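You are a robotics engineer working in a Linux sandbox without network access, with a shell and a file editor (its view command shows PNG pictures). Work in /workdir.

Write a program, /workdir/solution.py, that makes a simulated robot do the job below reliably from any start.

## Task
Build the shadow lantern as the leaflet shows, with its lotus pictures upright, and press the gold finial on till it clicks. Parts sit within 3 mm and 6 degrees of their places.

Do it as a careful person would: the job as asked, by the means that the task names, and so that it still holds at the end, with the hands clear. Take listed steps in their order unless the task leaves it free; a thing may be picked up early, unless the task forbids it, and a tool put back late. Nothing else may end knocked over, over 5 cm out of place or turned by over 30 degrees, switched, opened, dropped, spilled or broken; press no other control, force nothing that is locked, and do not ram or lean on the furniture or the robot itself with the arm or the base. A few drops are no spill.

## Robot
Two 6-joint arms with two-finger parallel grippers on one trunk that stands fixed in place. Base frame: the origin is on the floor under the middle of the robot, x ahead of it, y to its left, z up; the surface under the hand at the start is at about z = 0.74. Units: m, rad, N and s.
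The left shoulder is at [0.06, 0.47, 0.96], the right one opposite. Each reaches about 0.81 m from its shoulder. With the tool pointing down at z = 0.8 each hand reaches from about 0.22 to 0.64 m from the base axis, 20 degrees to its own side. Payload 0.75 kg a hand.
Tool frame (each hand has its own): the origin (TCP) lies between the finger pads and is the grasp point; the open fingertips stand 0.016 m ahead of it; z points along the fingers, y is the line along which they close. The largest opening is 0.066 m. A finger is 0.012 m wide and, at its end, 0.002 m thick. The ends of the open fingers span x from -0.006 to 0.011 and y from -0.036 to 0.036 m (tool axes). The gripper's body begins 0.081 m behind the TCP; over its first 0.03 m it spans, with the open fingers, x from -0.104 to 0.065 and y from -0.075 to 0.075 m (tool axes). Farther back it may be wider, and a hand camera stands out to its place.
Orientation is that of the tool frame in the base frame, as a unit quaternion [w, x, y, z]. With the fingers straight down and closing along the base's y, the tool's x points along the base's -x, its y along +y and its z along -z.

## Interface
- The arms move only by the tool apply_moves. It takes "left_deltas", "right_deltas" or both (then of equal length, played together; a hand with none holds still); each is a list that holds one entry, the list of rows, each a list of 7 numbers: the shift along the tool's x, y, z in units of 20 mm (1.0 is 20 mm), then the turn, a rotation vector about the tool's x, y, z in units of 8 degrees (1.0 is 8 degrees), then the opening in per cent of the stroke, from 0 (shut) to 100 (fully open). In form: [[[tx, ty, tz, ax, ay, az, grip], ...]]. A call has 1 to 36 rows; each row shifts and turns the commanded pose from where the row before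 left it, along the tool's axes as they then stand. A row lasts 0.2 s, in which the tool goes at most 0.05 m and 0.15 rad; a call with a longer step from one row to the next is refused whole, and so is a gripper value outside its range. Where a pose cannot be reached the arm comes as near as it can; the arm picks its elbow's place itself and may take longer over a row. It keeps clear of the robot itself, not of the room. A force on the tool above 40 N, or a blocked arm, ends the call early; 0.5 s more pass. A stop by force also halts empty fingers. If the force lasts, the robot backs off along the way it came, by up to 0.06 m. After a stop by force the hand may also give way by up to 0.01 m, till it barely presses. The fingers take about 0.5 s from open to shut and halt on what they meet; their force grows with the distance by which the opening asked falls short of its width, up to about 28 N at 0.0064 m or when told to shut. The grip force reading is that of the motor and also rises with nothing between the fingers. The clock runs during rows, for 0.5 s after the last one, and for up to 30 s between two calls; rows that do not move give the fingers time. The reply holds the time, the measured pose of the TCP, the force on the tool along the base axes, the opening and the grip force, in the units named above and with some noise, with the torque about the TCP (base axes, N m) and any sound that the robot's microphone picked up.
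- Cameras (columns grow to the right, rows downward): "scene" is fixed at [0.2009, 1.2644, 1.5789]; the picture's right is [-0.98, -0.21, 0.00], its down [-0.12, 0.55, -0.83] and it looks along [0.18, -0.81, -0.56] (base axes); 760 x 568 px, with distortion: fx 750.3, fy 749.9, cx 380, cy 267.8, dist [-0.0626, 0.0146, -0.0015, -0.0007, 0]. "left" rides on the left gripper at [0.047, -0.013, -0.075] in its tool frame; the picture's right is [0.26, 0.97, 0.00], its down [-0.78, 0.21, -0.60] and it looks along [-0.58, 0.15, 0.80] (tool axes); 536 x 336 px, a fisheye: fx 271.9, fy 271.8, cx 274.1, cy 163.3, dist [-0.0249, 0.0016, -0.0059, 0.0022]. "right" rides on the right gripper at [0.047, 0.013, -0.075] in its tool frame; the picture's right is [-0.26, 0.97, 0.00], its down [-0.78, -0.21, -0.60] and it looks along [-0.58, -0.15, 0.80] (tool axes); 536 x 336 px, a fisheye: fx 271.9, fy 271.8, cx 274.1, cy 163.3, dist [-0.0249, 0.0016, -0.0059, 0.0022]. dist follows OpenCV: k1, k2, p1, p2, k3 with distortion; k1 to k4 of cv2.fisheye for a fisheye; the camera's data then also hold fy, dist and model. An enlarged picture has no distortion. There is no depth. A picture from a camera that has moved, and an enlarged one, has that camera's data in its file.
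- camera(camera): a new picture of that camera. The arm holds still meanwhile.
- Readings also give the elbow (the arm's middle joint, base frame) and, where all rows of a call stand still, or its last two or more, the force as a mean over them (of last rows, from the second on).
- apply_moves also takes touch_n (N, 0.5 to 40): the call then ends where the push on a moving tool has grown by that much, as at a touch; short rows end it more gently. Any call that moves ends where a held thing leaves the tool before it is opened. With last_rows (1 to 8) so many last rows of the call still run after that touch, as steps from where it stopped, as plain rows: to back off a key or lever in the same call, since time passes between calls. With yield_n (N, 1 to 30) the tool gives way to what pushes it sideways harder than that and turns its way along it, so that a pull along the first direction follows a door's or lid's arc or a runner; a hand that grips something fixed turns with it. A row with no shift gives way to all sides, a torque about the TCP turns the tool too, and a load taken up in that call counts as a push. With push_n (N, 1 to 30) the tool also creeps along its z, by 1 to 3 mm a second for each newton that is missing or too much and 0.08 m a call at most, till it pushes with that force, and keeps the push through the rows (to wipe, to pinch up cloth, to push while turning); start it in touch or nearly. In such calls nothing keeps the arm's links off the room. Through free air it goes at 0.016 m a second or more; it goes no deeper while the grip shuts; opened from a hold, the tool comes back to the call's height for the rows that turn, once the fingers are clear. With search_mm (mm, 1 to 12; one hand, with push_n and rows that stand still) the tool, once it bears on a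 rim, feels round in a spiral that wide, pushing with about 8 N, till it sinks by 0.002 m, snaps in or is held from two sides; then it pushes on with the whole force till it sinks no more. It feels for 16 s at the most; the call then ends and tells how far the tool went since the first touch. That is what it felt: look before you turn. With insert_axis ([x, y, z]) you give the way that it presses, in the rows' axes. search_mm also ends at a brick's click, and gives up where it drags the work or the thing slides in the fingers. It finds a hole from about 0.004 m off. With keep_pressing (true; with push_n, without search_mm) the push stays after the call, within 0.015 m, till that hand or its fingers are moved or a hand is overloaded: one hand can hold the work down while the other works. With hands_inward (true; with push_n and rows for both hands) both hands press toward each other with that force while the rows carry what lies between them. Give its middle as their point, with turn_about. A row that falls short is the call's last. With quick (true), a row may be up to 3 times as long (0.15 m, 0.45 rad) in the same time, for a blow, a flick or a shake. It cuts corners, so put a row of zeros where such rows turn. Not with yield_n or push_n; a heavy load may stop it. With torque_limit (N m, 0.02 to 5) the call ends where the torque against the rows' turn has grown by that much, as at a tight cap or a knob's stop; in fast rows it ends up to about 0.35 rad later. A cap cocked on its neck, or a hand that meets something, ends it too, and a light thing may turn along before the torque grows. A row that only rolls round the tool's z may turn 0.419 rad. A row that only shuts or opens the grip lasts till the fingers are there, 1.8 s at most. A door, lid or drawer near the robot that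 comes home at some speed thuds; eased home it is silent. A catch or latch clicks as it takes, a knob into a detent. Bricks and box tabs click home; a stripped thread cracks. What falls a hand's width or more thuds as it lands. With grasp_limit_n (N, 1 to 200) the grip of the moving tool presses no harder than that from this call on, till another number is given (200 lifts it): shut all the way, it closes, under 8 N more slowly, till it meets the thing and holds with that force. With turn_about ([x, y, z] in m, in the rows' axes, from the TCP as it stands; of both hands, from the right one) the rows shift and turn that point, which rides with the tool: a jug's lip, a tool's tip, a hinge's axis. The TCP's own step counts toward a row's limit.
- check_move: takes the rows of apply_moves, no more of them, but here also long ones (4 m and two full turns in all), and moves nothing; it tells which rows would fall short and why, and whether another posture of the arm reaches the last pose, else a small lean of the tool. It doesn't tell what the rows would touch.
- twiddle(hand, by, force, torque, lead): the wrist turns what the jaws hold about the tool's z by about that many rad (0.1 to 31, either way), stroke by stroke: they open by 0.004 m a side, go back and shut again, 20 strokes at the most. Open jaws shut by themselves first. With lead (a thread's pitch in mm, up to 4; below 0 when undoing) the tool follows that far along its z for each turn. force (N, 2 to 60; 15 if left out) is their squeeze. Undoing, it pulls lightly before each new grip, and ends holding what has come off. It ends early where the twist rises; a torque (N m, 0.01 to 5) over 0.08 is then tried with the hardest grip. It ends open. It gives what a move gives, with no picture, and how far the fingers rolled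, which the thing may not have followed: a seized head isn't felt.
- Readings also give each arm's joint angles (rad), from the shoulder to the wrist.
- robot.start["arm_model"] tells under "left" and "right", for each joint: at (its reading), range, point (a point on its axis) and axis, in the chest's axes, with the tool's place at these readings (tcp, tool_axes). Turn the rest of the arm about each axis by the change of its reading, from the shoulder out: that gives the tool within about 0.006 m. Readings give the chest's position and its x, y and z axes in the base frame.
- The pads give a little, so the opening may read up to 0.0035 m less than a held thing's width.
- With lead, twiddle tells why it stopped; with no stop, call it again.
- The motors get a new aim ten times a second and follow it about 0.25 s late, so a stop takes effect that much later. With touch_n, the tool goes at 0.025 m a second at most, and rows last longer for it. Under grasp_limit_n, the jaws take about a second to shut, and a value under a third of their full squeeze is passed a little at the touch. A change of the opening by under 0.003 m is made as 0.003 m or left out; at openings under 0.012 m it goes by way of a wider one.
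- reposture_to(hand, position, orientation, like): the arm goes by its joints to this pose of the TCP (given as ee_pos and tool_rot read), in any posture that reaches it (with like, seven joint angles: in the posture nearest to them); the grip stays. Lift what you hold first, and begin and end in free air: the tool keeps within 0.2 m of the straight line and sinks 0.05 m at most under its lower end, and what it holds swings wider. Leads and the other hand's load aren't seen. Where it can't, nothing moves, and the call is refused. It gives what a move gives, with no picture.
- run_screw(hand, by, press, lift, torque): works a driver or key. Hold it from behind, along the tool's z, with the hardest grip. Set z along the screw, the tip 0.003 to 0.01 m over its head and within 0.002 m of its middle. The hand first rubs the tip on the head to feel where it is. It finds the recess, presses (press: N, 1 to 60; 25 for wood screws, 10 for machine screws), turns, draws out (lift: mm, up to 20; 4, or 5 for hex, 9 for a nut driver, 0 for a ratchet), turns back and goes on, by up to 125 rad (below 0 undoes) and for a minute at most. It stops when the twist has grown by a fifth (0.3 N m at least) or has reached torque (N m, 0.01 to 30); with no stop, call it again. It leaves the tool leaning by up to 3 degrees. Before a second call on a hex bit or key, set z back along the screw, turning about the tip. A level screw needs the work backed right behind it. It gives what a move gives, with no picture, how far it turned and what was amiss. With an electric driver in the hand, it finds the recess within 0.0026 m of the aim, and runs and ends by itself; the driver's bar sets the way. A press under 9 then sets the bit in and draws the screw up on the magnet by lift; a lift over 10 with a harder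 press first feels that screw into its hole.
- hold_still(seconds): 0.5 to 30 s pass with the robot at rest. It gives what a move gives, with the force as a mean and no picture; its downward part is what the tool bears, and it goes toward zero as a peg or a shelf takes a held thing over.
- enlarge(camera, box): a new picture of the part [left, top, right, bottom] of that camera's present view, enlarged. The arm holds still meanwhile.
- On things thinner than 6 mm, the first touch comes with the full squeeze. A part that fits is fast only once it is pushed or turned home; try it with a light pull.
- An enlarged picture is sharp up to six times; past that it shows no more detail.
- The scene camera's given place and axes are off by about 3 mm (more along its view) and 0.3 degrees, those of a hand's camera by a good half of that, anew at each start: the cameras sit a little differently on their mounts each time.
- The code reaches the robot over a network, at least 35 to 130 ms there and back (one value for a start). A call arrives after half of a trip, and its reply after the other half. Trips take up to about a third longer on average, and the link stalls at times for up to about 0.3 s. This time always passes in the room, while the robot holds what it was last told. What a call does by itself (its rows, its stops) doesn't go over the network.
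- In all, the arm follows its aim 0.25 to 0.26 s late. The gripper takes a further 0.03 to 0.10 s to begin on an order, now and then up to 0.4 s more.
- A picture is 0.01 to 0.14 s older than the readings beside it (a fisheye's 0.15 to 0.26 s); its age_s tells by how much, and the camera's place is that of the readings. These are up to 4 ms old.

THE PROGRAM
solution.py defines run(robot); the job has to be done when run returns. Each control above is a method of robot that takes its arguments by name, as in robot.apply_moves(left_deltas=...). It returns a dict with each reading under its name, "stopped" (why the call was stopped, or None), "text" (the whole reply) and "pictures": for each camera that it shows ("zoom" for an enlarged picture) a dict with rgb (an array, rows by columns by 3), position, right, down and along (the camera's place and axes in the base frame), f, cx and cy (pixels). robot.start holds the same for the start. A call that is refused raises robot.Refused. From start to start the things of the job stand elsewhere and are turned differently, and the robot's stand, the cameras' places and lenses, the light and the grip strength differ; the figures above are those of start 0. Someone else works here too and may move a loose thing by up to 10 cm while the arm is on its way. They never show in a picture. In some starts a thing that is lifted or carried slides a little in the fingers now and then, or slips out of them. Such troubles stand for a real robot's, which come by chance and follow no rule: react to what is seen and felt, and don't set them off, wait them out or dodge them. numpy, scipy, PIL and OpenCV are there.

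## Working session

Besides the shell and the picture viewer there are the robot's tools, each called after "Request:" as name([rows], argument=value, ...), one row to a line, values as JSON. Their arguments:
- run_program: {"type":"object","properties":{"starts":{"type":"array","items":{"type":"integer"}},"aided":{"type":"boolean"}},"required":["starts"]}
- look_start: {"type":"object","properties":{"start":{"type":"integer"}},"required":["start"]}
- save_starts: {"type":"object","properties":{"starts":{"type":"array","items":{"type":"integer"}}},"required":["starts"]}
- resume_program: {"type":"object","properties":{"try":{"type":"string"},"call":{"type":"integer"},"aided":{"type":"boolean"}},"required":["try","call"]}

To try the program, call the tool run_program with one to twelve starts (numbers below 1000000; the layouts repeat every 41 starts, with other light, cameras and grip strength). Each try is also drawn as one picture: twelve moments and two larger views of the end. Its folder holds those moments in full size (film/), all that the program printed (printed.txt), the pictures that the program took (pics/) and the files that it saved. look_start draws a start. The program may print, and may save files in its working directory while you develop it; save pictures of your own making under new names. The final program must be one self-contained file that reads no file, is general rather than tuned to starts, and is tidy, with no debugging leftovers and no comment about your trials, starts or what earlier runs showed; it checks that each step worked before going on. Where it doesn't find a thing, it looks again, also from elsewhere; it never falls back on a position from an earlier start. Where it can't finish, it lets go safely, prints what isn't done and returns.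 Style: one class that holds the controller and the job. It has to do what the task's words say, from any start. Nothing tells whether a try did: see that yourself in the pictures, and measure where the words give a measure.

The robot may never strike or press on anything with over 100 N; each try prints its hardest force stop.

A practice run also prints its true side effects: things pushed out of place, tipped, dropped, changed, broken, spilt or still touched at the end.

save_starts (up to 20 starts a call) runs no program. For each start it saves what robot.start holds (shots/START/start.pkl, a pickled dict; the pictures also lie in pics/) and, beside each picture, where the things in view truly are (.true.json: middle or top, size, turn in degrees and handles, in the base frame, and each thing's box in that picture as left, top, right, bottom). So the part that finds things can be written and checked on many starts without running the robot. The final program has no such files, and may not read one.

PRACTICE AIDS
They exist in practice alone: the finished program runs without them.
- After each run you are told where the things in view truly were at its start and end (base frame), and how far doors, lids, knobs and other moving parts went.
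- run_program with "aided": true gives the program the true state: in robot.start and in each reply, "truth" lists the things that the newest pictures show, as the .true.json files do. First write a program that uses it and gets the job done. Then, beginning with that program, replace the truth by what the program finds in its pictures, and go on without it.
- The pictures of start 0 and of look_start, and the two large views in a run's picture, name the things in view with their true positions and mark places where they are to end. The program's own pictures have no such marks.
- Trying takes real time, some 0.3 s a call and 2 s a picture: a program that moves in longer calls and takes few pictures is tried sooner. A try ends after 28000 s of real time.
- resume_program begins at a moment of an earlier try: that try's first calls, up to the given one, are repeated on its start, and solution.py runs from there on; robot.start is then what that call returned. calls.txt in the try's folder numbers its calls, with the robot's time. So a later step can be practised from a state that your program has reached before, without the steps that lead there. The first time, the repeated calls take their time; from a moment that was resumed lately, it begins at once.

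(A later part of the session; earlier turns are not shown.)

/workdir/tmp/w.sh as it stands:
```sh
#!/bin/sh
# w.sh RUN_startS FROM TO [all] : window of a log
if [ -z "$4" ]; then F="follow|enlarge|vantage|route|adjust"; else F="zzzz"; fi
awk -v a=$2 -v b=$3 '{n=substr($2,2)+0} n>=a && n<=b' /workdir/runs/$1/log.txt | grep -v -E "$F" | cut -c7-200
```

View /workdir/runs/033_start13/film.png

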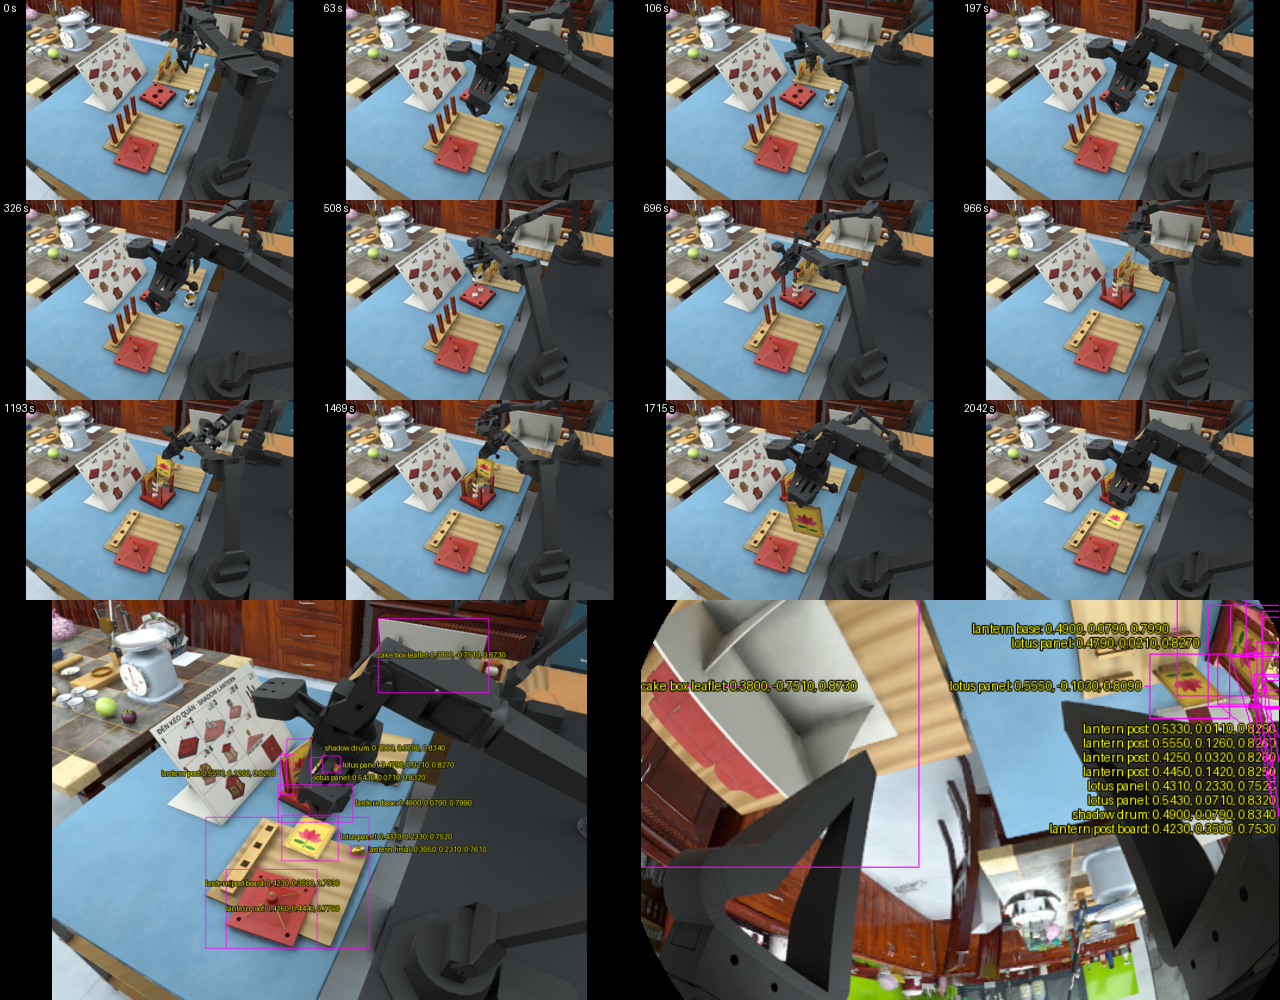

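```bash
cd /workdir; grep -E "check_seat" runs/033_start13/log.txt | cut -c7-170; n=$(grep -n "install panel" runs/033_start13/log.txt | head -1 | cut -d: -f1); sed -n "$n,\$p" runs/033_start13/log.txt | grep -v -E "enlarge|vantage|route|adjust" | awk '{n=substr($2,2)+0} n<=530' | cut -c7-200 | tail -62
```

```text
#134  check_seat tea light 2 tea light -> True TRUEREL[26.5 -0.9 32. ] mine-true [-2.8 -1.2 -1. ] tilt 0 
#208  check_seat tea light 1 tea light -> True TRUEREL[-26.5   0.9  32. ] mine-true [-4.3 -0.5 -1. ] tilt 0 
#253  check_seat drum 1 drum -> True TRUEREL[ 0.  0. 94.] mine-true [-2.9 -0.7  0. ] tilt 0 
#294  check_seat post 1 post -> True TRUEREL[55.  55.3 85. ] mine-true [-3.8 -0.8  0. ] tilt 0 
#339  check_seat post 2 post -> True TRUEREL[-55.3  55.   85. ] mine-true [-2.7 -1.2  0. ] tilt 0 
#381  check_seat post 3 post -> True TRUEREL[ 55.3 -55.   85. ] mine-true [-2.9 -0.5  0. ] tilt 0 
#423  check_seat post 4 post -> True TRUEREL[-55.2 -54.3  85. ] mine-true [-3.7 -0.6 -0. ] tilt 0 
#503  check_seat panel 3 panel -> True TRUEREL[-2.2 52.3 99. ] mine-true [ -1.2  -4.  -12.6] tilt 0 
#589  check_seat panel 4 panel -> False TRUEREL[56.7 -0.1 87. ] mine-true [-2.6  0.6 -0.6] tilt 1 cpu 1.0
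#733  check_seat panel 4 panel -> True TRUEREL[58.9  0.2 87. ] mine-true [-4.4  2.5 -0.6] tilt 3 
#487    follow left a(3, 6) -> None dq [ 1.  -1.   5.1  3.5 -1.9  4.5] e [-0.7  0.5 -0.5] w 2.9 F [ 1.9 -0.6  2.2] +++--+ 
#488    follow left a(4, 6) -> None dq [ 1.1 -5.  11.4  6.5  1.   8.8] e [-1.   0.6  0.3] w 2.9 F [ 1.3 -0.1  1.8] +++--+ 
#489    follow left a(3, 6) -> None dq [ 1.3 -3.8  8.9 -0.8 -0.   1.6] e [-0.8  1.3 -0.8] w 2.9 F [ 0.5 -0.8  2.6] +++--+ 
#490    follow left a(4, 6) -> None dq [ 1.4 -5.  11.   3.1  0.8  4.6] e [-0.9  1.1 -0.1] w 2.9 F [ 1.7 -1.9  2.8] +++--+ 
#491    follow left a(4, 6) -> None dq [ 2.8 -7.5  9.3  7.7  0.6  1.7] e [0.2 1.2 2.7] w 2.9 F [-4.6  2.1  4.6] +++--+ 
#491   lower left T[541.4  66.7 898.9] -> True  
#493    locate [v138,v139] list5 -> 0.588  cpu 0.6
#493    locate [v138,v139] [panel 3] -> 0.554  
#493    locate [v138,v139] [panel 3] -> 0.811  
#493     agree panel 3 0.69 ['v138', 'v139']
#493     agree base 0.59 ['v138', 'v139']
#493   sight_load left panel -> True inhand [101.8  -0.3  69.8] ax[-49.4  -1.2] rel [ 5.5 -4.8 10.3] ax[-0.8 -1. ] base [490.4  71.4 740. ]  yaw -99.29 mine-true [-6.9 -8.1 -3.3] tilt 1 cpu 1.7
#494     follow right a(6, 6) -> None dq [ 3.3 -4.9  1.7  1.5  4.9  3.4] e [-0.7  1.4 -3.9] w 65.3 F [ 9.5  4.8 -1.2] +-+--- 
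#496     follow right a(31, 6) -> None dq [-0.1 -2.5 -0.5 -1.5  0.5  4. ] e [0.  0.1 1.4] w 65.3 F [0.1 1.  1.1] +++-+- 
#498    locate [v140,v141,v142] list5 -> 0.67  cpu 1.0
#498    locate [v140,v141,v142] [panel 3] -> 0.756  
#498     agree panel 3 0.76 ['v140', 'v141', 'v142']
#498     agree base 0.66 ['v140', 'v141', 'v142']
#498   sight_load left panel -> True inhand [103.    1.3  61.1] ax[-49.8  -0.5] rel [-2.4 -2.5 12.5] ax[-0.1 -0.1] base [489.5  71.7 740. ]  yaw -99.08 mine-true [-3.5 -1.1 -0.1] tilt 0 cpu 2.4
#499    follow left [] -> None dq [ 3.1  1.3 10.  -1.6 -3.6 -3.3] e [-1.3  2.5 -4.2] w 19.8 F [-2.6  1.4  1.9] +++--+ 
#499   release left -> None w 19.8  
#500   follow left a(5, 6) -> None dq [  3.  -11.4 -29.6  -5.5  -5.4  -7.5] e [ -3.2   3.2 -15.8] w 19.8 F [-0.5  0.  -3.2] +--++- 
#501   follow left a(9, 6) -> None dq [ -2.7   3.7 -23.    1.   -0.2  -5.3] e [ -0.    1.9 -10.3] w 19.8 F [-9.8  5.  -3.3] -+-++- 
#503   locate [v143,v144] [panel 3] -> 0.663  
#503  check_seat panel 3 panel -> True TRUEREL[-2.2 52.3 99. ] mine-true [ -1.2  -4.  -12.6] tilt 0 
#503 CHECKPOINT 
#503 install -> None  cpu 10.1
#503 > install panel
#504   follow left a(18, 6) -> None dq [ 16.5   6.7  -5.7  -4.3  11.7 -11.7] e [-3.   2.8  2.7] w 19.8 F [1.8 0.3 2. ] +-+++- 
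#505    follow right a(17, 6) -> None dq [-0.8  7.4 13.2  2.1 -1.2  2. ] e [-2.6 -1.4 -0.3] w 65.3 F [ 1.7  1.1 -1.1] --+++- 
#507    follow right a(26, 6) -> None dq [-3.3 -7.2  3.9 -2.   6.6  1.3] e [0.3 1.4 2.3] w 65.3 F [-0.3  0.9  1.5] -+++-+ 
#508   locate [v145,v146] [panel 4] -> 0.915  
#508  examine panel 4 list5 -> True [ 562.8 -234.7  748.7] ax[-1.9 -0.3] mine-true [-3.1 -0.9 -1.2] tilt 2 cpu 0.7
#508  > pick panel 4 panel
#508   plan panel 4 panel -> rec cost 3.6 right hand tool z [-0.25, 0.43, -0.87] 
#509   follow right a(12, 6) -> None dq [ 0.8 -2.2  2.8 -3.1  1.9  3.7] e [-0.5  0.8 -1.7] w 65.3 F [7.7 1.9 0.1] +-+--- 
#510   follow right [] -> None dq [ 0.4  0.3  9.9 -3.8  7.6 10.1] e [-0.9  0.5 -2.5] w 19.6 F [ 8.8  0.5 -1. ] +-+--- 
#511   follow right a(4, 6) -> None dq [ 2.  -1.6  1.9  1.6  1.9  3.9] e [-0.4  1.2  0.4] w 19.6 F [1. 0. 2.] ++++-- 
#512    locate [v147] [panel 4] -> 0.904  
#512   still_there right panel 4 -> True  
#513    follow right a(6, 6) -> None dq [-0.6 -9.6 11.5  3.4  7.1  3. ] e [-1.1  0.4  1.9] w 19.6 F [0.9 0.4 1.9] -+++-- 
#514    follow right a(6, 6) -> None dq [ 1.5  0.2  3.5  2.9 -0.6  3.2] e [-0.8 -0.4 -0.9] w 19.6 F [-1.5  0.2  1.8] -+++-- 
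#514   settle right T[ 562.  -287.1  881. ] -> None miss [-0.8 -0.4 -0.9] 
#515   follow right a(2, 6) -> None dq [ 1.9  1.3 -2.1  3.7 -0.6  1.8] e [ 0.8 -0.3  0.3] w 19.6 F [-1.6  0.5  2.4] -+++-- 
#516    follow right a(6, 6) -> None dq [-0.5  4.1 -6.9  2.1 -3.4  1.2] e [0.9 0.9 0. ] w 19.6 F [-1.1 -0.4  0.9] -+++-- 
#517    follow right a(6, 6) -> None dq [-0.1  3.3 -4.3 -2.8 -4.4 -4.8] e [-0.  -0.2 -0.7] w 19.6 F [-0.6  0.1  1.6] -+++-- 
#517   settle right T[ 562.6 -287.1  862.4] -> None miss [-0.  -0.2 -0.7] 
#518    follow right [] -> None dq [-0.4  3.4 -4.6 -4.1 -3.  -5.3] e [ 0.3 -0.3 -0.8] w 2.9 F [-0.1  0.3  3.4] -+++-- 
#519    follow right [] -> None dq [ 0.7  3.1 -2.9 -0.8 -2.  -5.1] e [ 0.3 -0.4 -0.8] w 2.9 F [ 0.  -1.   2.8] -+++-- 
#519   grip right panel 4 -> None w 2.9 [-14.1   0.1 122.5] ax[28.6 -0.2] 
#520   follow right a(5, 6) -> None dq [ 1.2 -3.9  5.1  4.9  3.   5.4] e [ 0.7 -1.2 -1. ] w 2.9 F [ 2.4  0.5 -1.8] ----++ 
#521   follow right a(4, 6) -> None dq [ 6.4 -0.  -2.5  5.2 -3.  10.4] e [-1.1  2.3 -1.3] w 2.9 F [ 0.  -0.1 -3.1] +---++ 
#521  plan panel 4 panel -> rec cost 3.0 right hand tool z [-0.25, 0.43, -0.87] 
#521  > hand_over right rec
#522   follow right a(14, 6) -> None dq [ 3.6  3.9 -7.4 -1.5 -1.2 -5.3] e [0.3 1.9 0.3] w 2.9 F [ 0.9 -0.8  1.2] ++++-- 
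#523     follow left [] -> None dq [20.4 11.3  3.8 -4.2 10.7 -7.4] e [-4.5  3.6  0.5] w 65.3 F [ 1.7 -0.1  1.7] +-+++- 
#524     follow left a(18, 6) -> None dq [  0.3 -25.9 -39.4   0.7  21.5   5.7] e [-1.8  1.6  2.5] w 65.3 F [-6.6  6.  -0.7] -+---+ 
#527     follow left a(36, 6) -> None dq [  2.8 -10.9  10.9  -1.1  -4.2   1.1] e [-1.7  1.9  2.8] w 65.3 F [-0.2  1.8  1.5] -+++-- 
#529    locate [v148,v149,v150] [panel 4] -> 0.845  
#529     agree panel 4 0.84 ['v148', 'v149', 'v150']
#529   sight_load right None -> True inhand [-10.7   0.5 122.1] ax[28.6 -0.1] mine-true [-2.5 -1.6  0.5] tilt 0 cpu 1.1
#530   follow left a(20, 6) -> None dq [ -1.7  -7.1   1.9  -8.9  -4.2 -19.1] e [-0.7  1.2  2.9] w 65.3 F [ 0.6 -0.5  1.5] +++--+ 
```

```bash
cd /workdir; tmp/w.sh 033_start13 455 490 all | grep -v -E "enlarge|vantage|route" | cut -c1-185; ls runs/033_start13/o | grep -E "v1(3[0-9]|4[0-4])"
```

```text
#455    follow left a(6, 6) -> None dq [  2.5  -7.3 -10.6  -0.7   8.8  -2.8] e [-1.1  0.7  0.7] w 20.2 F [-5.7  5.5 -1.1] -+-+-- 
#456    follow left a(6, 6) -> None dq [-1.5 -3.4 -5.3 -8.5  1.4 -9.3] e [0.2 1.  0.6] w 20.2 F [-4.4  6.4  0.5] -+-+-- 
#456   settle left T[ 457.4  -90.1 1049. ] -> None miss [0.2 1.  0.6] 
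#457    follow left [] -> None dq [ 0.4 -4.  -4.3  4.9  3.1  7.1] e [-0.1  0.8  0.5] w 2.9 F [-5.5  5.3 -0.3] -+-+-- 
#458    follow left [] -> None dq [ 0.4 -4.  -4.3  4.9  3.1  7.1] e [-0.1  0.8  0.5] w 2.9 F [-4.2  6.5  0.9] -+-+-- 
#458   grip left panel 3 -> None w 2.9 [102.7   0.1  62.1] ax[-49.6   0.1] 
#459    follow right [] -> None dq [ 7.2  5.7  7.5 -0.6 -1.9  6.2] e [-0.3  3.6 -0.5] w 19.8 F [ 0.3 -0.4  0.5] ++--++ 
#459   release right -> None w 19.8  
#460   follow right a(5, 6) -> None dq [-0.  -2.7  4.8  0.6  2.8  7.1] e [0.4 0.1 0.1] w 19.8 F [ 1.6 -0.2 -3. ] ----++ 
#461   follow right a(18, 6) -> None dq [-1.8  0.7  1.7  3.7  1.7 -2.3] e [-0.6 -0.3 -0.5] w 19.8 F [2.4 0.6 3. ] --+-+- 
#461  plan panel 3 panel -> rec cost 3.9 left panel tool z [-0.13, -0.86, -0.5] 
#461  > place left rec
#462   follow left a(8, 6) -> None dq [  1.6 -25.7 -35.7  -1.1 -15.3   8.6] e [-0.9  2.   4. ] w 2.9 F [-2.5  0.6  0.1] ++-+++ 
#463   follow left [[-0.43, 0.83, 0.67, -1.02, 1.37, 1.37]] -> None dq [ 2.7 23.2 37.   2.5 12.2 12.3] e [-1.1  2.5  2.1] w 2.9 F [ 6.3 -2.7  1.4] +-+--+ 
#464     follow right [] -> None dq [2.6 2.5 2.3 2.4 5.  1.8] e [-1.6 -1.1 -0.5] w 65.3 F [2.1 0.4 2.8] --+-+- 
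#465     follow right a(15, 6) -> None dq [-2.3  6.4  6.6  0.2  3.1 -0.2] e [ 2.1  1.4 -0.6] w 65.3 F [-1.9 -3.6 -1.2] ++---+ 
#467     follow right a(31, 6) -> None dq [-1.3 -6.1 -1.6  2.1  0.4 -2.2] e [-0.9  0.7  3.5] w 65.3 F [-2.1 -0.9  0.4] -+-+++ 
#469    locate [v133,v134,v135] list5 -> 0.912  cpu 1.0
#469    locate [v133,v134,v135] [panel 3] -> 0.929  
#469     agree panel 3 0.88 ['v133', 'v134', 'v135']
#469     agree base 0.91 ['v133', 'v134', 'v135']
#469   sight_load left panel -> True inhand [102.6   0.1  61.5] ax[-49.6  -0.1] rel [ -4.6  -0.3 156. ] ax[-0.1 -0.5] base [489.5  71.3 740. ]  yaw -99.01 mine-true [-4.2 -1.6  0.4] til
#470    follow left a(6, 6) -> None dq [ 2.8 29.3 40.   0.7 10.6 12. ] e [-1.9  3.   4.5] w 2.9 F [ 6.8 -4.5  0.8] +-+--+ 
#471    follow left a(6, 6) -> None dq [ 3.8  8.5 11.   4.3 -0.8  1.7] e [-0.2  2.1  2.1] w 2.9 F [-0.7  0.   0.3] +-+--+ 
#472    follow left a(6, 6) -> None dq [-0.2 11.3 11.3 -1.4 -0.7  0.5] e [-1.7  0.8  2.8] w 2.9 F [ 3.2 -2.2  1. ] +-+--+ 
#473    follow left a(6, 6) -> None dq [-0.2 10.8 25.5  0.6  8.3 11.4] e [-1.2  0.7 -1.9] w 2.9 F [ 8.1 -3.8  1. ] +-+--+ 
#474    follow left a(6, 6) -> None dq [ 0.4  9.8  5.9  1.7 -4.4 -4.1] e [-1.8  0.8  4.1] w 2.9 F [ 4.7 -1.6  1.5] +-+--+ 
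#475    follow left a(6, 6) -> None dq [ 0.1  7.6 12.8 -1.7  1.4 -3.6] e [-1.1  0.8 -0. ] w 2.9 F [ 6.3 -3.8  1.3] +-+--+ 
#475   settle left T[ 544.2   64.5 1026.9] -> None miss [-1.8  1.3 -0. ] 
#476    follow left a(2, 6) -> None dq [-0.1 10.3 19.7 -1.   6.   3. ] e [-1.1  0.8 -0.5] w 2.9 F [ 6.5 -3.8  1.4] +-+--+ 
#477    follow left a(2, 6) -> None dq [ 0.5  6.3 21.1  0.2  5.7  5.3] e [-0.9  1.  -3.3] w 2.9 F [ 8.7 -4.1  0.3] +-+--+ 
#478    follow left a(3, 6) -> None dq [ 0.8 -6.  15.3 -1.6 -0.9 -1.3] e [-1.6  1.4 -1.9] w 2.9 F [ 8.6 -4.6  1.1] +++--+ 
#479    follow left a(2, 6) -> None dq [ 0.6 -7.4 10.7  2.3 -2.4 -2.4] e [-1.7  0.8  1.2] w 2.9 F [ 0.7 -0.8 -0.7] +++--+ 
#480    follow left a(2, 6) -> None dq [  0.6 -11.3  14.6   4.9   1.5   4.7] e [-1.5  0.7  2.7] w 2.9 F [ 3.6 -2.5  1.8] +++--+ 
#481    follow left [[-0.43, 0.86, 0.78, -1.04, 1.32, 1.49]] -> None dq [ 0.9 -8.8 13.9  4.7 -3.1  6.6] e [-2.1  1.   1.3] w 2.9 F [-3.5  1.2  0.1] +++--+ 
#481   lower left T[544.2  64.5 993.9] -> True  
#483    locate [v136,v137] list5 -> 0.73  cpu 0.5
#483    locate [v136,v137] [panel 3] -> 0.854  
#483     agree panel 3 0.86 ['v136', 'v137']
#483     agree base 0.74 ['v136', 'v137']
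#483   sight_load left panel -> True inhand [102.    0.2  62.1] ax[-49.4  -0. ] rel [  2.4   0.7 107.6] ax[-0.5  0.2] base [486.8  74.2 740. ]  yaw -99.71 mine-true [-3.4 -2.1  0. ] til
#484    follow left a(3, 6) -> None dq [-1.2  6.  20.3 -3.7  6.3 -2. ] e [-1.7  0.7 -3.9] w 2.9 F [ 4.9 -3.  -0.1] +-+--+ 
#485    follow left a(4, 6) -> None dq [ -0.3 -11.2   8.   -4.2  -3.2  -7.9] e [-1.8  0.9  3.4] w 2.9 F [0.9 0.2 2.2] +++--+ 
#486    follow left a(3, 6) -> None dq [ 0.3 -7.3 10.2  1.8 -3.1  0.1] e [-1.9  0.7  1.3] w 2.9 F [-1.   0.6  2. ] +++--+ 
#487    follow left a(3, 6) -> None dq [ 1.  -1.   5.1  3.5 -1.9  4.5] e [-0.7  0.5 -0.5] w 2.9 F [ 1.9 -0.6  2.2] +++--+ 
#488    follow left a(4, 6) -> None dq [ 1.1 -5.  11.4  6.5  1.   8.8] e [-1.   0.6  0.3] w 2.9 F [ 1.3 -0.1  1.8] +++--+ 
#489    follow left a(3, 6) -> None dq [ 1.3 -3.8  8.9 -0.8 -0.   1.6] e [-0.8  1.3 -0.8] w 2.9 F [ 0.5 -0.8  2.6] +++--+ 
#490    follow left a(4, 6) -> None dq [ 1.4 -5.  11.   3.1  0.8  4.6] e [-0.9  1.1 -0.1] w 2.9 F [ 1.7 -1.9  2.8] +++--+ 
v132_panel3_<genexpr>.jpg
v132_panel3_locate.jpg
v135_base_<genexpr>.jpg
v135_base_locate.jpg
v135_panel3_<genexpr>.jpg
v135_panel3_locate.jpg
v137_base_<genexpr>.jpg
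v137_base_locate.jpg
v137_panel3_<genexpr>.jpg
v137_panel3_locate.jpg
v139_base_<genexpr>.jpg
v139_base_locate.jpg
v139_panel3_<genexpr>.jpg
v139_panel3_locate.jpg
v142_base_<genexpr>.jpg
v142_base_locate.jpg
v142_panel3_<genexpr>.jpg
v142_panel3_locate.jpg
v144_panel3_locate.jpg
```

```bash
cd /workdir/runs/033_start13/o; python3 /workdir/tmp/mont.py /workdir/tmp/m.png 1 0.8 v137_base_\<genexpr\>.jpg v142_base_\<genexpr\>.jpg v144_panel3_locate.jpg 2>&1 | tail -1; cat /workdir/tmp/mont.py
```

```text
import sys, cv2, numpy as np
def mont(files, out, cols=2, scale=1.0):
    ims=[cv2.imread(f) for f in files]
    ims=[cv2.resize(i,None,fx=scale,fy=scale,interpolation=cv2.INTER_AREA if scale<1 else cv2.INTER_CUBIC) for i in ims]
    h=max(i.shape[0] for i in ims); w=max(i.shape[1] for i in ims)
    rows=(len(ims)+cols-1)//cols
    M=np.zeros((rows*h,cols*w,3),np.uint8)
    for k,i in enumerate(ims):
        M[k//cols*h:k//cols*h+i.shape[0],k%cols*w:k%cols*w+i.shape[1]]=i
    cv2.imwrite(out,M)
if __name__=='__main__':
    mont(sys.argv[4:],sys.argv[1],int(sys.argv[2]),float(sys.argv[3]))
```

View /workdir/tmp/m.png

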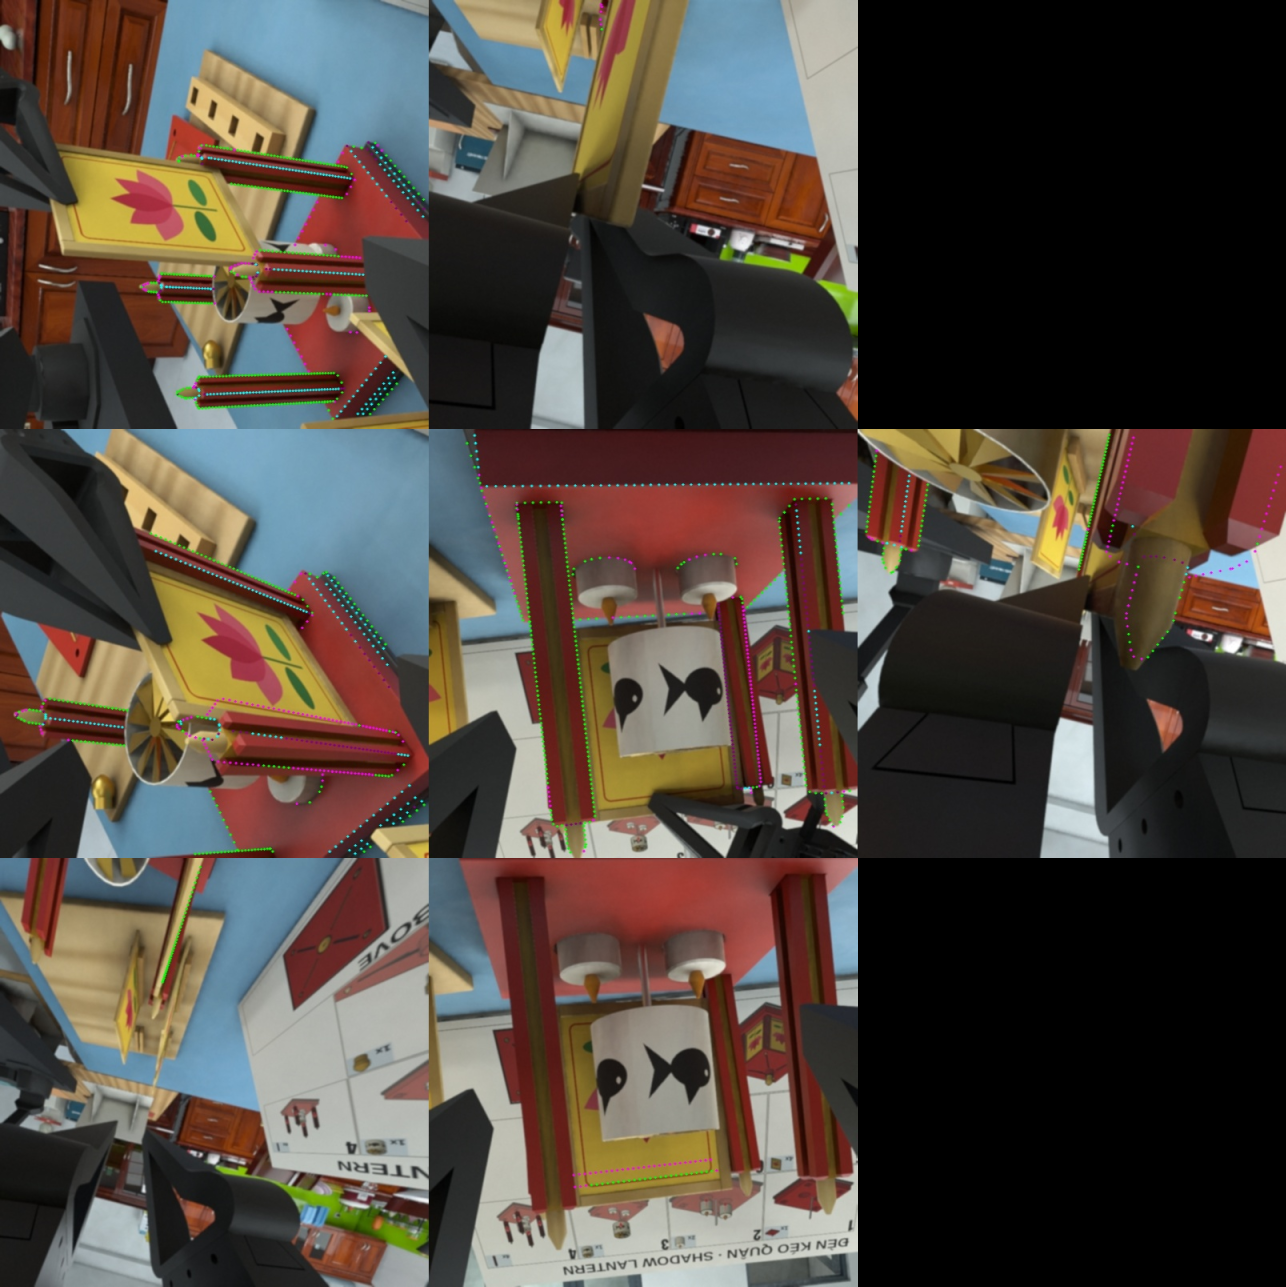

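```bash
cd /workdir; cat tmp/sl.py; echo; tmp/w.sh 033_start7 440 600 | grep -E "settle|sight_load|lower|wiggle|plan|PRINT|check_seat" | cut -c1-175
```

```text
from off import *
import re
from multiprocessing import Pool
def cases(pat):
    out=[]
    for d in sorted(glob.glob('/workdir/runs/'+pat)):
        last=None
        for l in open(d+'/log.txt'):
            m=re.search(r"agree (tea light \d|drum 1|post \d|panel \d|roof 1|finial 1) \S+ (\[.*\])",l)
            if m and not (last and last[0]=='finial 1' and m.group(1)=='roof 1'): last=(m.group(1),[int(x[1:]) for x in eval(m.group(2))])
            if 'check_seat' in l: last=None
            m=re.search(r" sight_load (left|right) (.*?) ->",l)
            if m and last: out.append((d,last[0],last[1],m.group(1),m.group(2))); last=None
    return out
def one(c,show=False):
    d,name,idx,hand,seat=c; b=builder(); views=[load(d,i,b) for i in idx]; P=scene_of(b,views[-1]); part=P[name]
    carriers=[] if seat in('None','stand') else [P['roof 1'] if seat=='finial' else b.base]
    carriers+=[t for t in b.things if t.shape is POST and t.parent in carriers]
    t0=time.process_time(); before=part.pose; ok=b.fit_load(views,part,carriers); cpu=time.process_time()-t0
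    t=true_of(views[-1],part); ref=carriers[0] if carriers else b.base
    tb=[x for v in views for x in v.meta['truth'] if x['name']==('lantern base' if ref is b.base else 'lantern roof')]
    if not tb or not t: e=np.zeros(3); dt=0
    else:
        e=(middle(part)-middle(ref)-(np.array(t['centre'])-tb[-1]['centre']))*1e3; dt=np.degrees(np.arccos(world(part)[Z,Z].clip(-1,1)))-t['tilt']
    per=[(round(agreement([v],[part],b.things),2)) for v in views]; perc=[round(agreement([v],carriers,b.things),2) for v in views] if carriers else []
    if show: return [overlay(v,[part,*carriers],b.things) for v in views]
    return c,ok,e,dt,agreement(views,[part],b.things),agreement(views,carriers,b.things) if carriers else 1,per,perc,cpu
if __name__=='__main__':
    C=cases(sys.argv[1]); C=[c for c in C if re.search(sys.argv[2],c[1])] if len(sys.argv)>2 else C
    R=Pool(2).map(one,C,4); pickle.dump(R,open('sl.pkl','wb'))
    for c,ok,e,dt,a,ac,per,perc,cpu in R:
        if not ok or length(e)>(2.8 if c[4] not in('None','stand') else 5) or abs(dt)>2.2: print(c[0][-7:],c[1],c[2],c[4][:4],'OK' if ok else 'FAIL',e,'dt %.1f a %.2f c %.2f'%(dt,a,ac),(np.array(per)*100).astype(int),(np.array(perc)*100).astype(int))
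    for n in 2,3:
        S=[r for r in R if len(r[0][2])==n and r[1] and r[0][4] not in('None','stand')]
        if S: print(n,'views',len(S),'err median %.2f 90%% %.2f'%tuple(np.percentile([length(r[2]) for r in S],[50,90])),'agree 5%% %.2f'%np.percentile([r[4] for r in S],5),'cpu %.1f'%np.mean([r[-1] for r in S]))

#443  check_seat post 4 post -> True TRUEREL[ 55.3 -55.   85. ] mine-true [-4.7 -0.2 -0. ] tilt 0 
#448   plan panel 3 panel -> rec cost 3.6 right panel tool z [-0.06, 0.86, -0.5] 
#454   settle right T[ 483.1 -330.9  884.4] -> None miss [-0.2 -0.7  0.4] 
#458   settle right T[ 483.7 -330.9  867.1] -> None miss [ 0.1 -0.9 -0.3] 
#462  plan panel 3 panel -> rec cost 2.7 right panel tool z [-0.05, 0.87, -0.5] 
#470   sight_load right panel -> True inhand [114.1   0.4  39.2] ax[-49.8  -0.2] rel [  2.7  -2.6 158.9] ax[-0.1 -0.4] base [457.3  -1.9 740. ]  yaw -86.20 mine-true [-3.7 -1.
#476   settle right T[ 510.6   24.1 1025.9] -> None miss [-1.7 -2.8  7.2] 
#490    wiggle right -> None push 4.2 
#490   lower right T[510.6  24.1 992.9] -> False  
#496   sight_load right panel -> True inhand [116.3   0.5  27.9] ax[-52.4  -0.4] rel [ 10.7  -2.  152.3] ax[-5.9  0.2] base [457.1  -1.9 740. ]  yaw -86.19 mine-true [-3.5 -2.
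#502   sight_load right panel -> True inhand [115.4  -0.1  28.4] ax[-52.4  -0.2] rel [  4.5  -1.4 148.1] ax[-0.4  0.7] base [457.4  -1.3 740. ]  yaw -86.11 mine-true [-3.1 -0.
#508   settle right T[ 510.4   23.1 1024.3] -> None miss [-2.6 -1.6 -5.6] 
#512    wiggle right -> None push 5.0 
#512   lower right T[510.4  23.1 991.3] -> False  
#518   sight_load right panel -> True inhand [116.7   0.   17.7] ax[-54.3  -0.2] rel [  9.2  -2.7 152.7] ax[-5.3 -0.1] base [457.1  -1.6 740. ]  yaw -86.30 mine-true [-3.5 -1.
#524   sight_load right panel -> True inhand [117.    0.6  17.5] ax[-54.3  -0.4] rel [  4.8  -1.5 145.9] ax[-0.5  1. ] base [457.2  -1.8 740. ]  yaw -86.12 mine-true [-3.1 -1.
#530   settle right T[ 510.4   22.5 1023.8] -> None miss [-1.5 -1.8 -7.7] 
#533   lower right T[510.4  22.5 990.8] -> True  
#535   sight_load right panel -> True inhand [117.7  -0.   17.5] ax[-54.3  -0.2] rel [  0.8  -1.7 104.4] ax[-0.2  0.5] base [455.9  -2.  740. ]  yaw -86.01 mine-true [-3.4 -1.
#543    wiggle right -> None push 6.3 
#543   lower right T[509.2  22.5 895.8] -> False  
#543  PRINT Trying again, since the panel 3 does not go into its place.
#552  plan panel 3 panel -> rec cost 3.2 right panel tool z [-0.05, 0.95, -0.32] 
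#560   sight_load right panel -> True inhand [116.9   0.2  15.5] ax[-54.6  -0.2] rel [  4.6  -3.  155.2] ax[-0.7  0. ] base [454.9  -2.7 740. ]  yaw -86.54 mine-true [-2.9 -1.
#563   settle right T[ 508.4   21.3 1023.3] -> None miss [-0.7 -0.   1.6] 
#568   lower right T[508.4  21.3 990.3] -> True  
#570   sight_load right panel -> True inhand [117.2   0.1  15.6] ax[-54.6  -0.3] rel [  0.3  -0.6 108.2] ax[-0.3 -0. ] base [455.4  -2.5 740. ]  yaw -86.54 mine-true [-3.4 -1.
#577   lower right T[508.9  21.5 907.3] -> True  
#579   sight_load right panel -> True inhand [118.    0.2  14.8] ax[-54.8  -0.4] rel [ 0.7 -0.8 22.9] ax[-0.7  0.4] base [454.6  -2.4 740. ]  yaw -86.35 mine-true [-3.  -2.  -
#591  check_seat panel 3 panel -> True TRUEREL[ 0.8 55.1 87. ] mine-true [-3.6 -0.9 -0.6] tilt 0 cpu 0.8
#597   plan panel 1 panel -> rec cost 0.9 right panel tool z [-0.03, 0.5, -0.87] 
```

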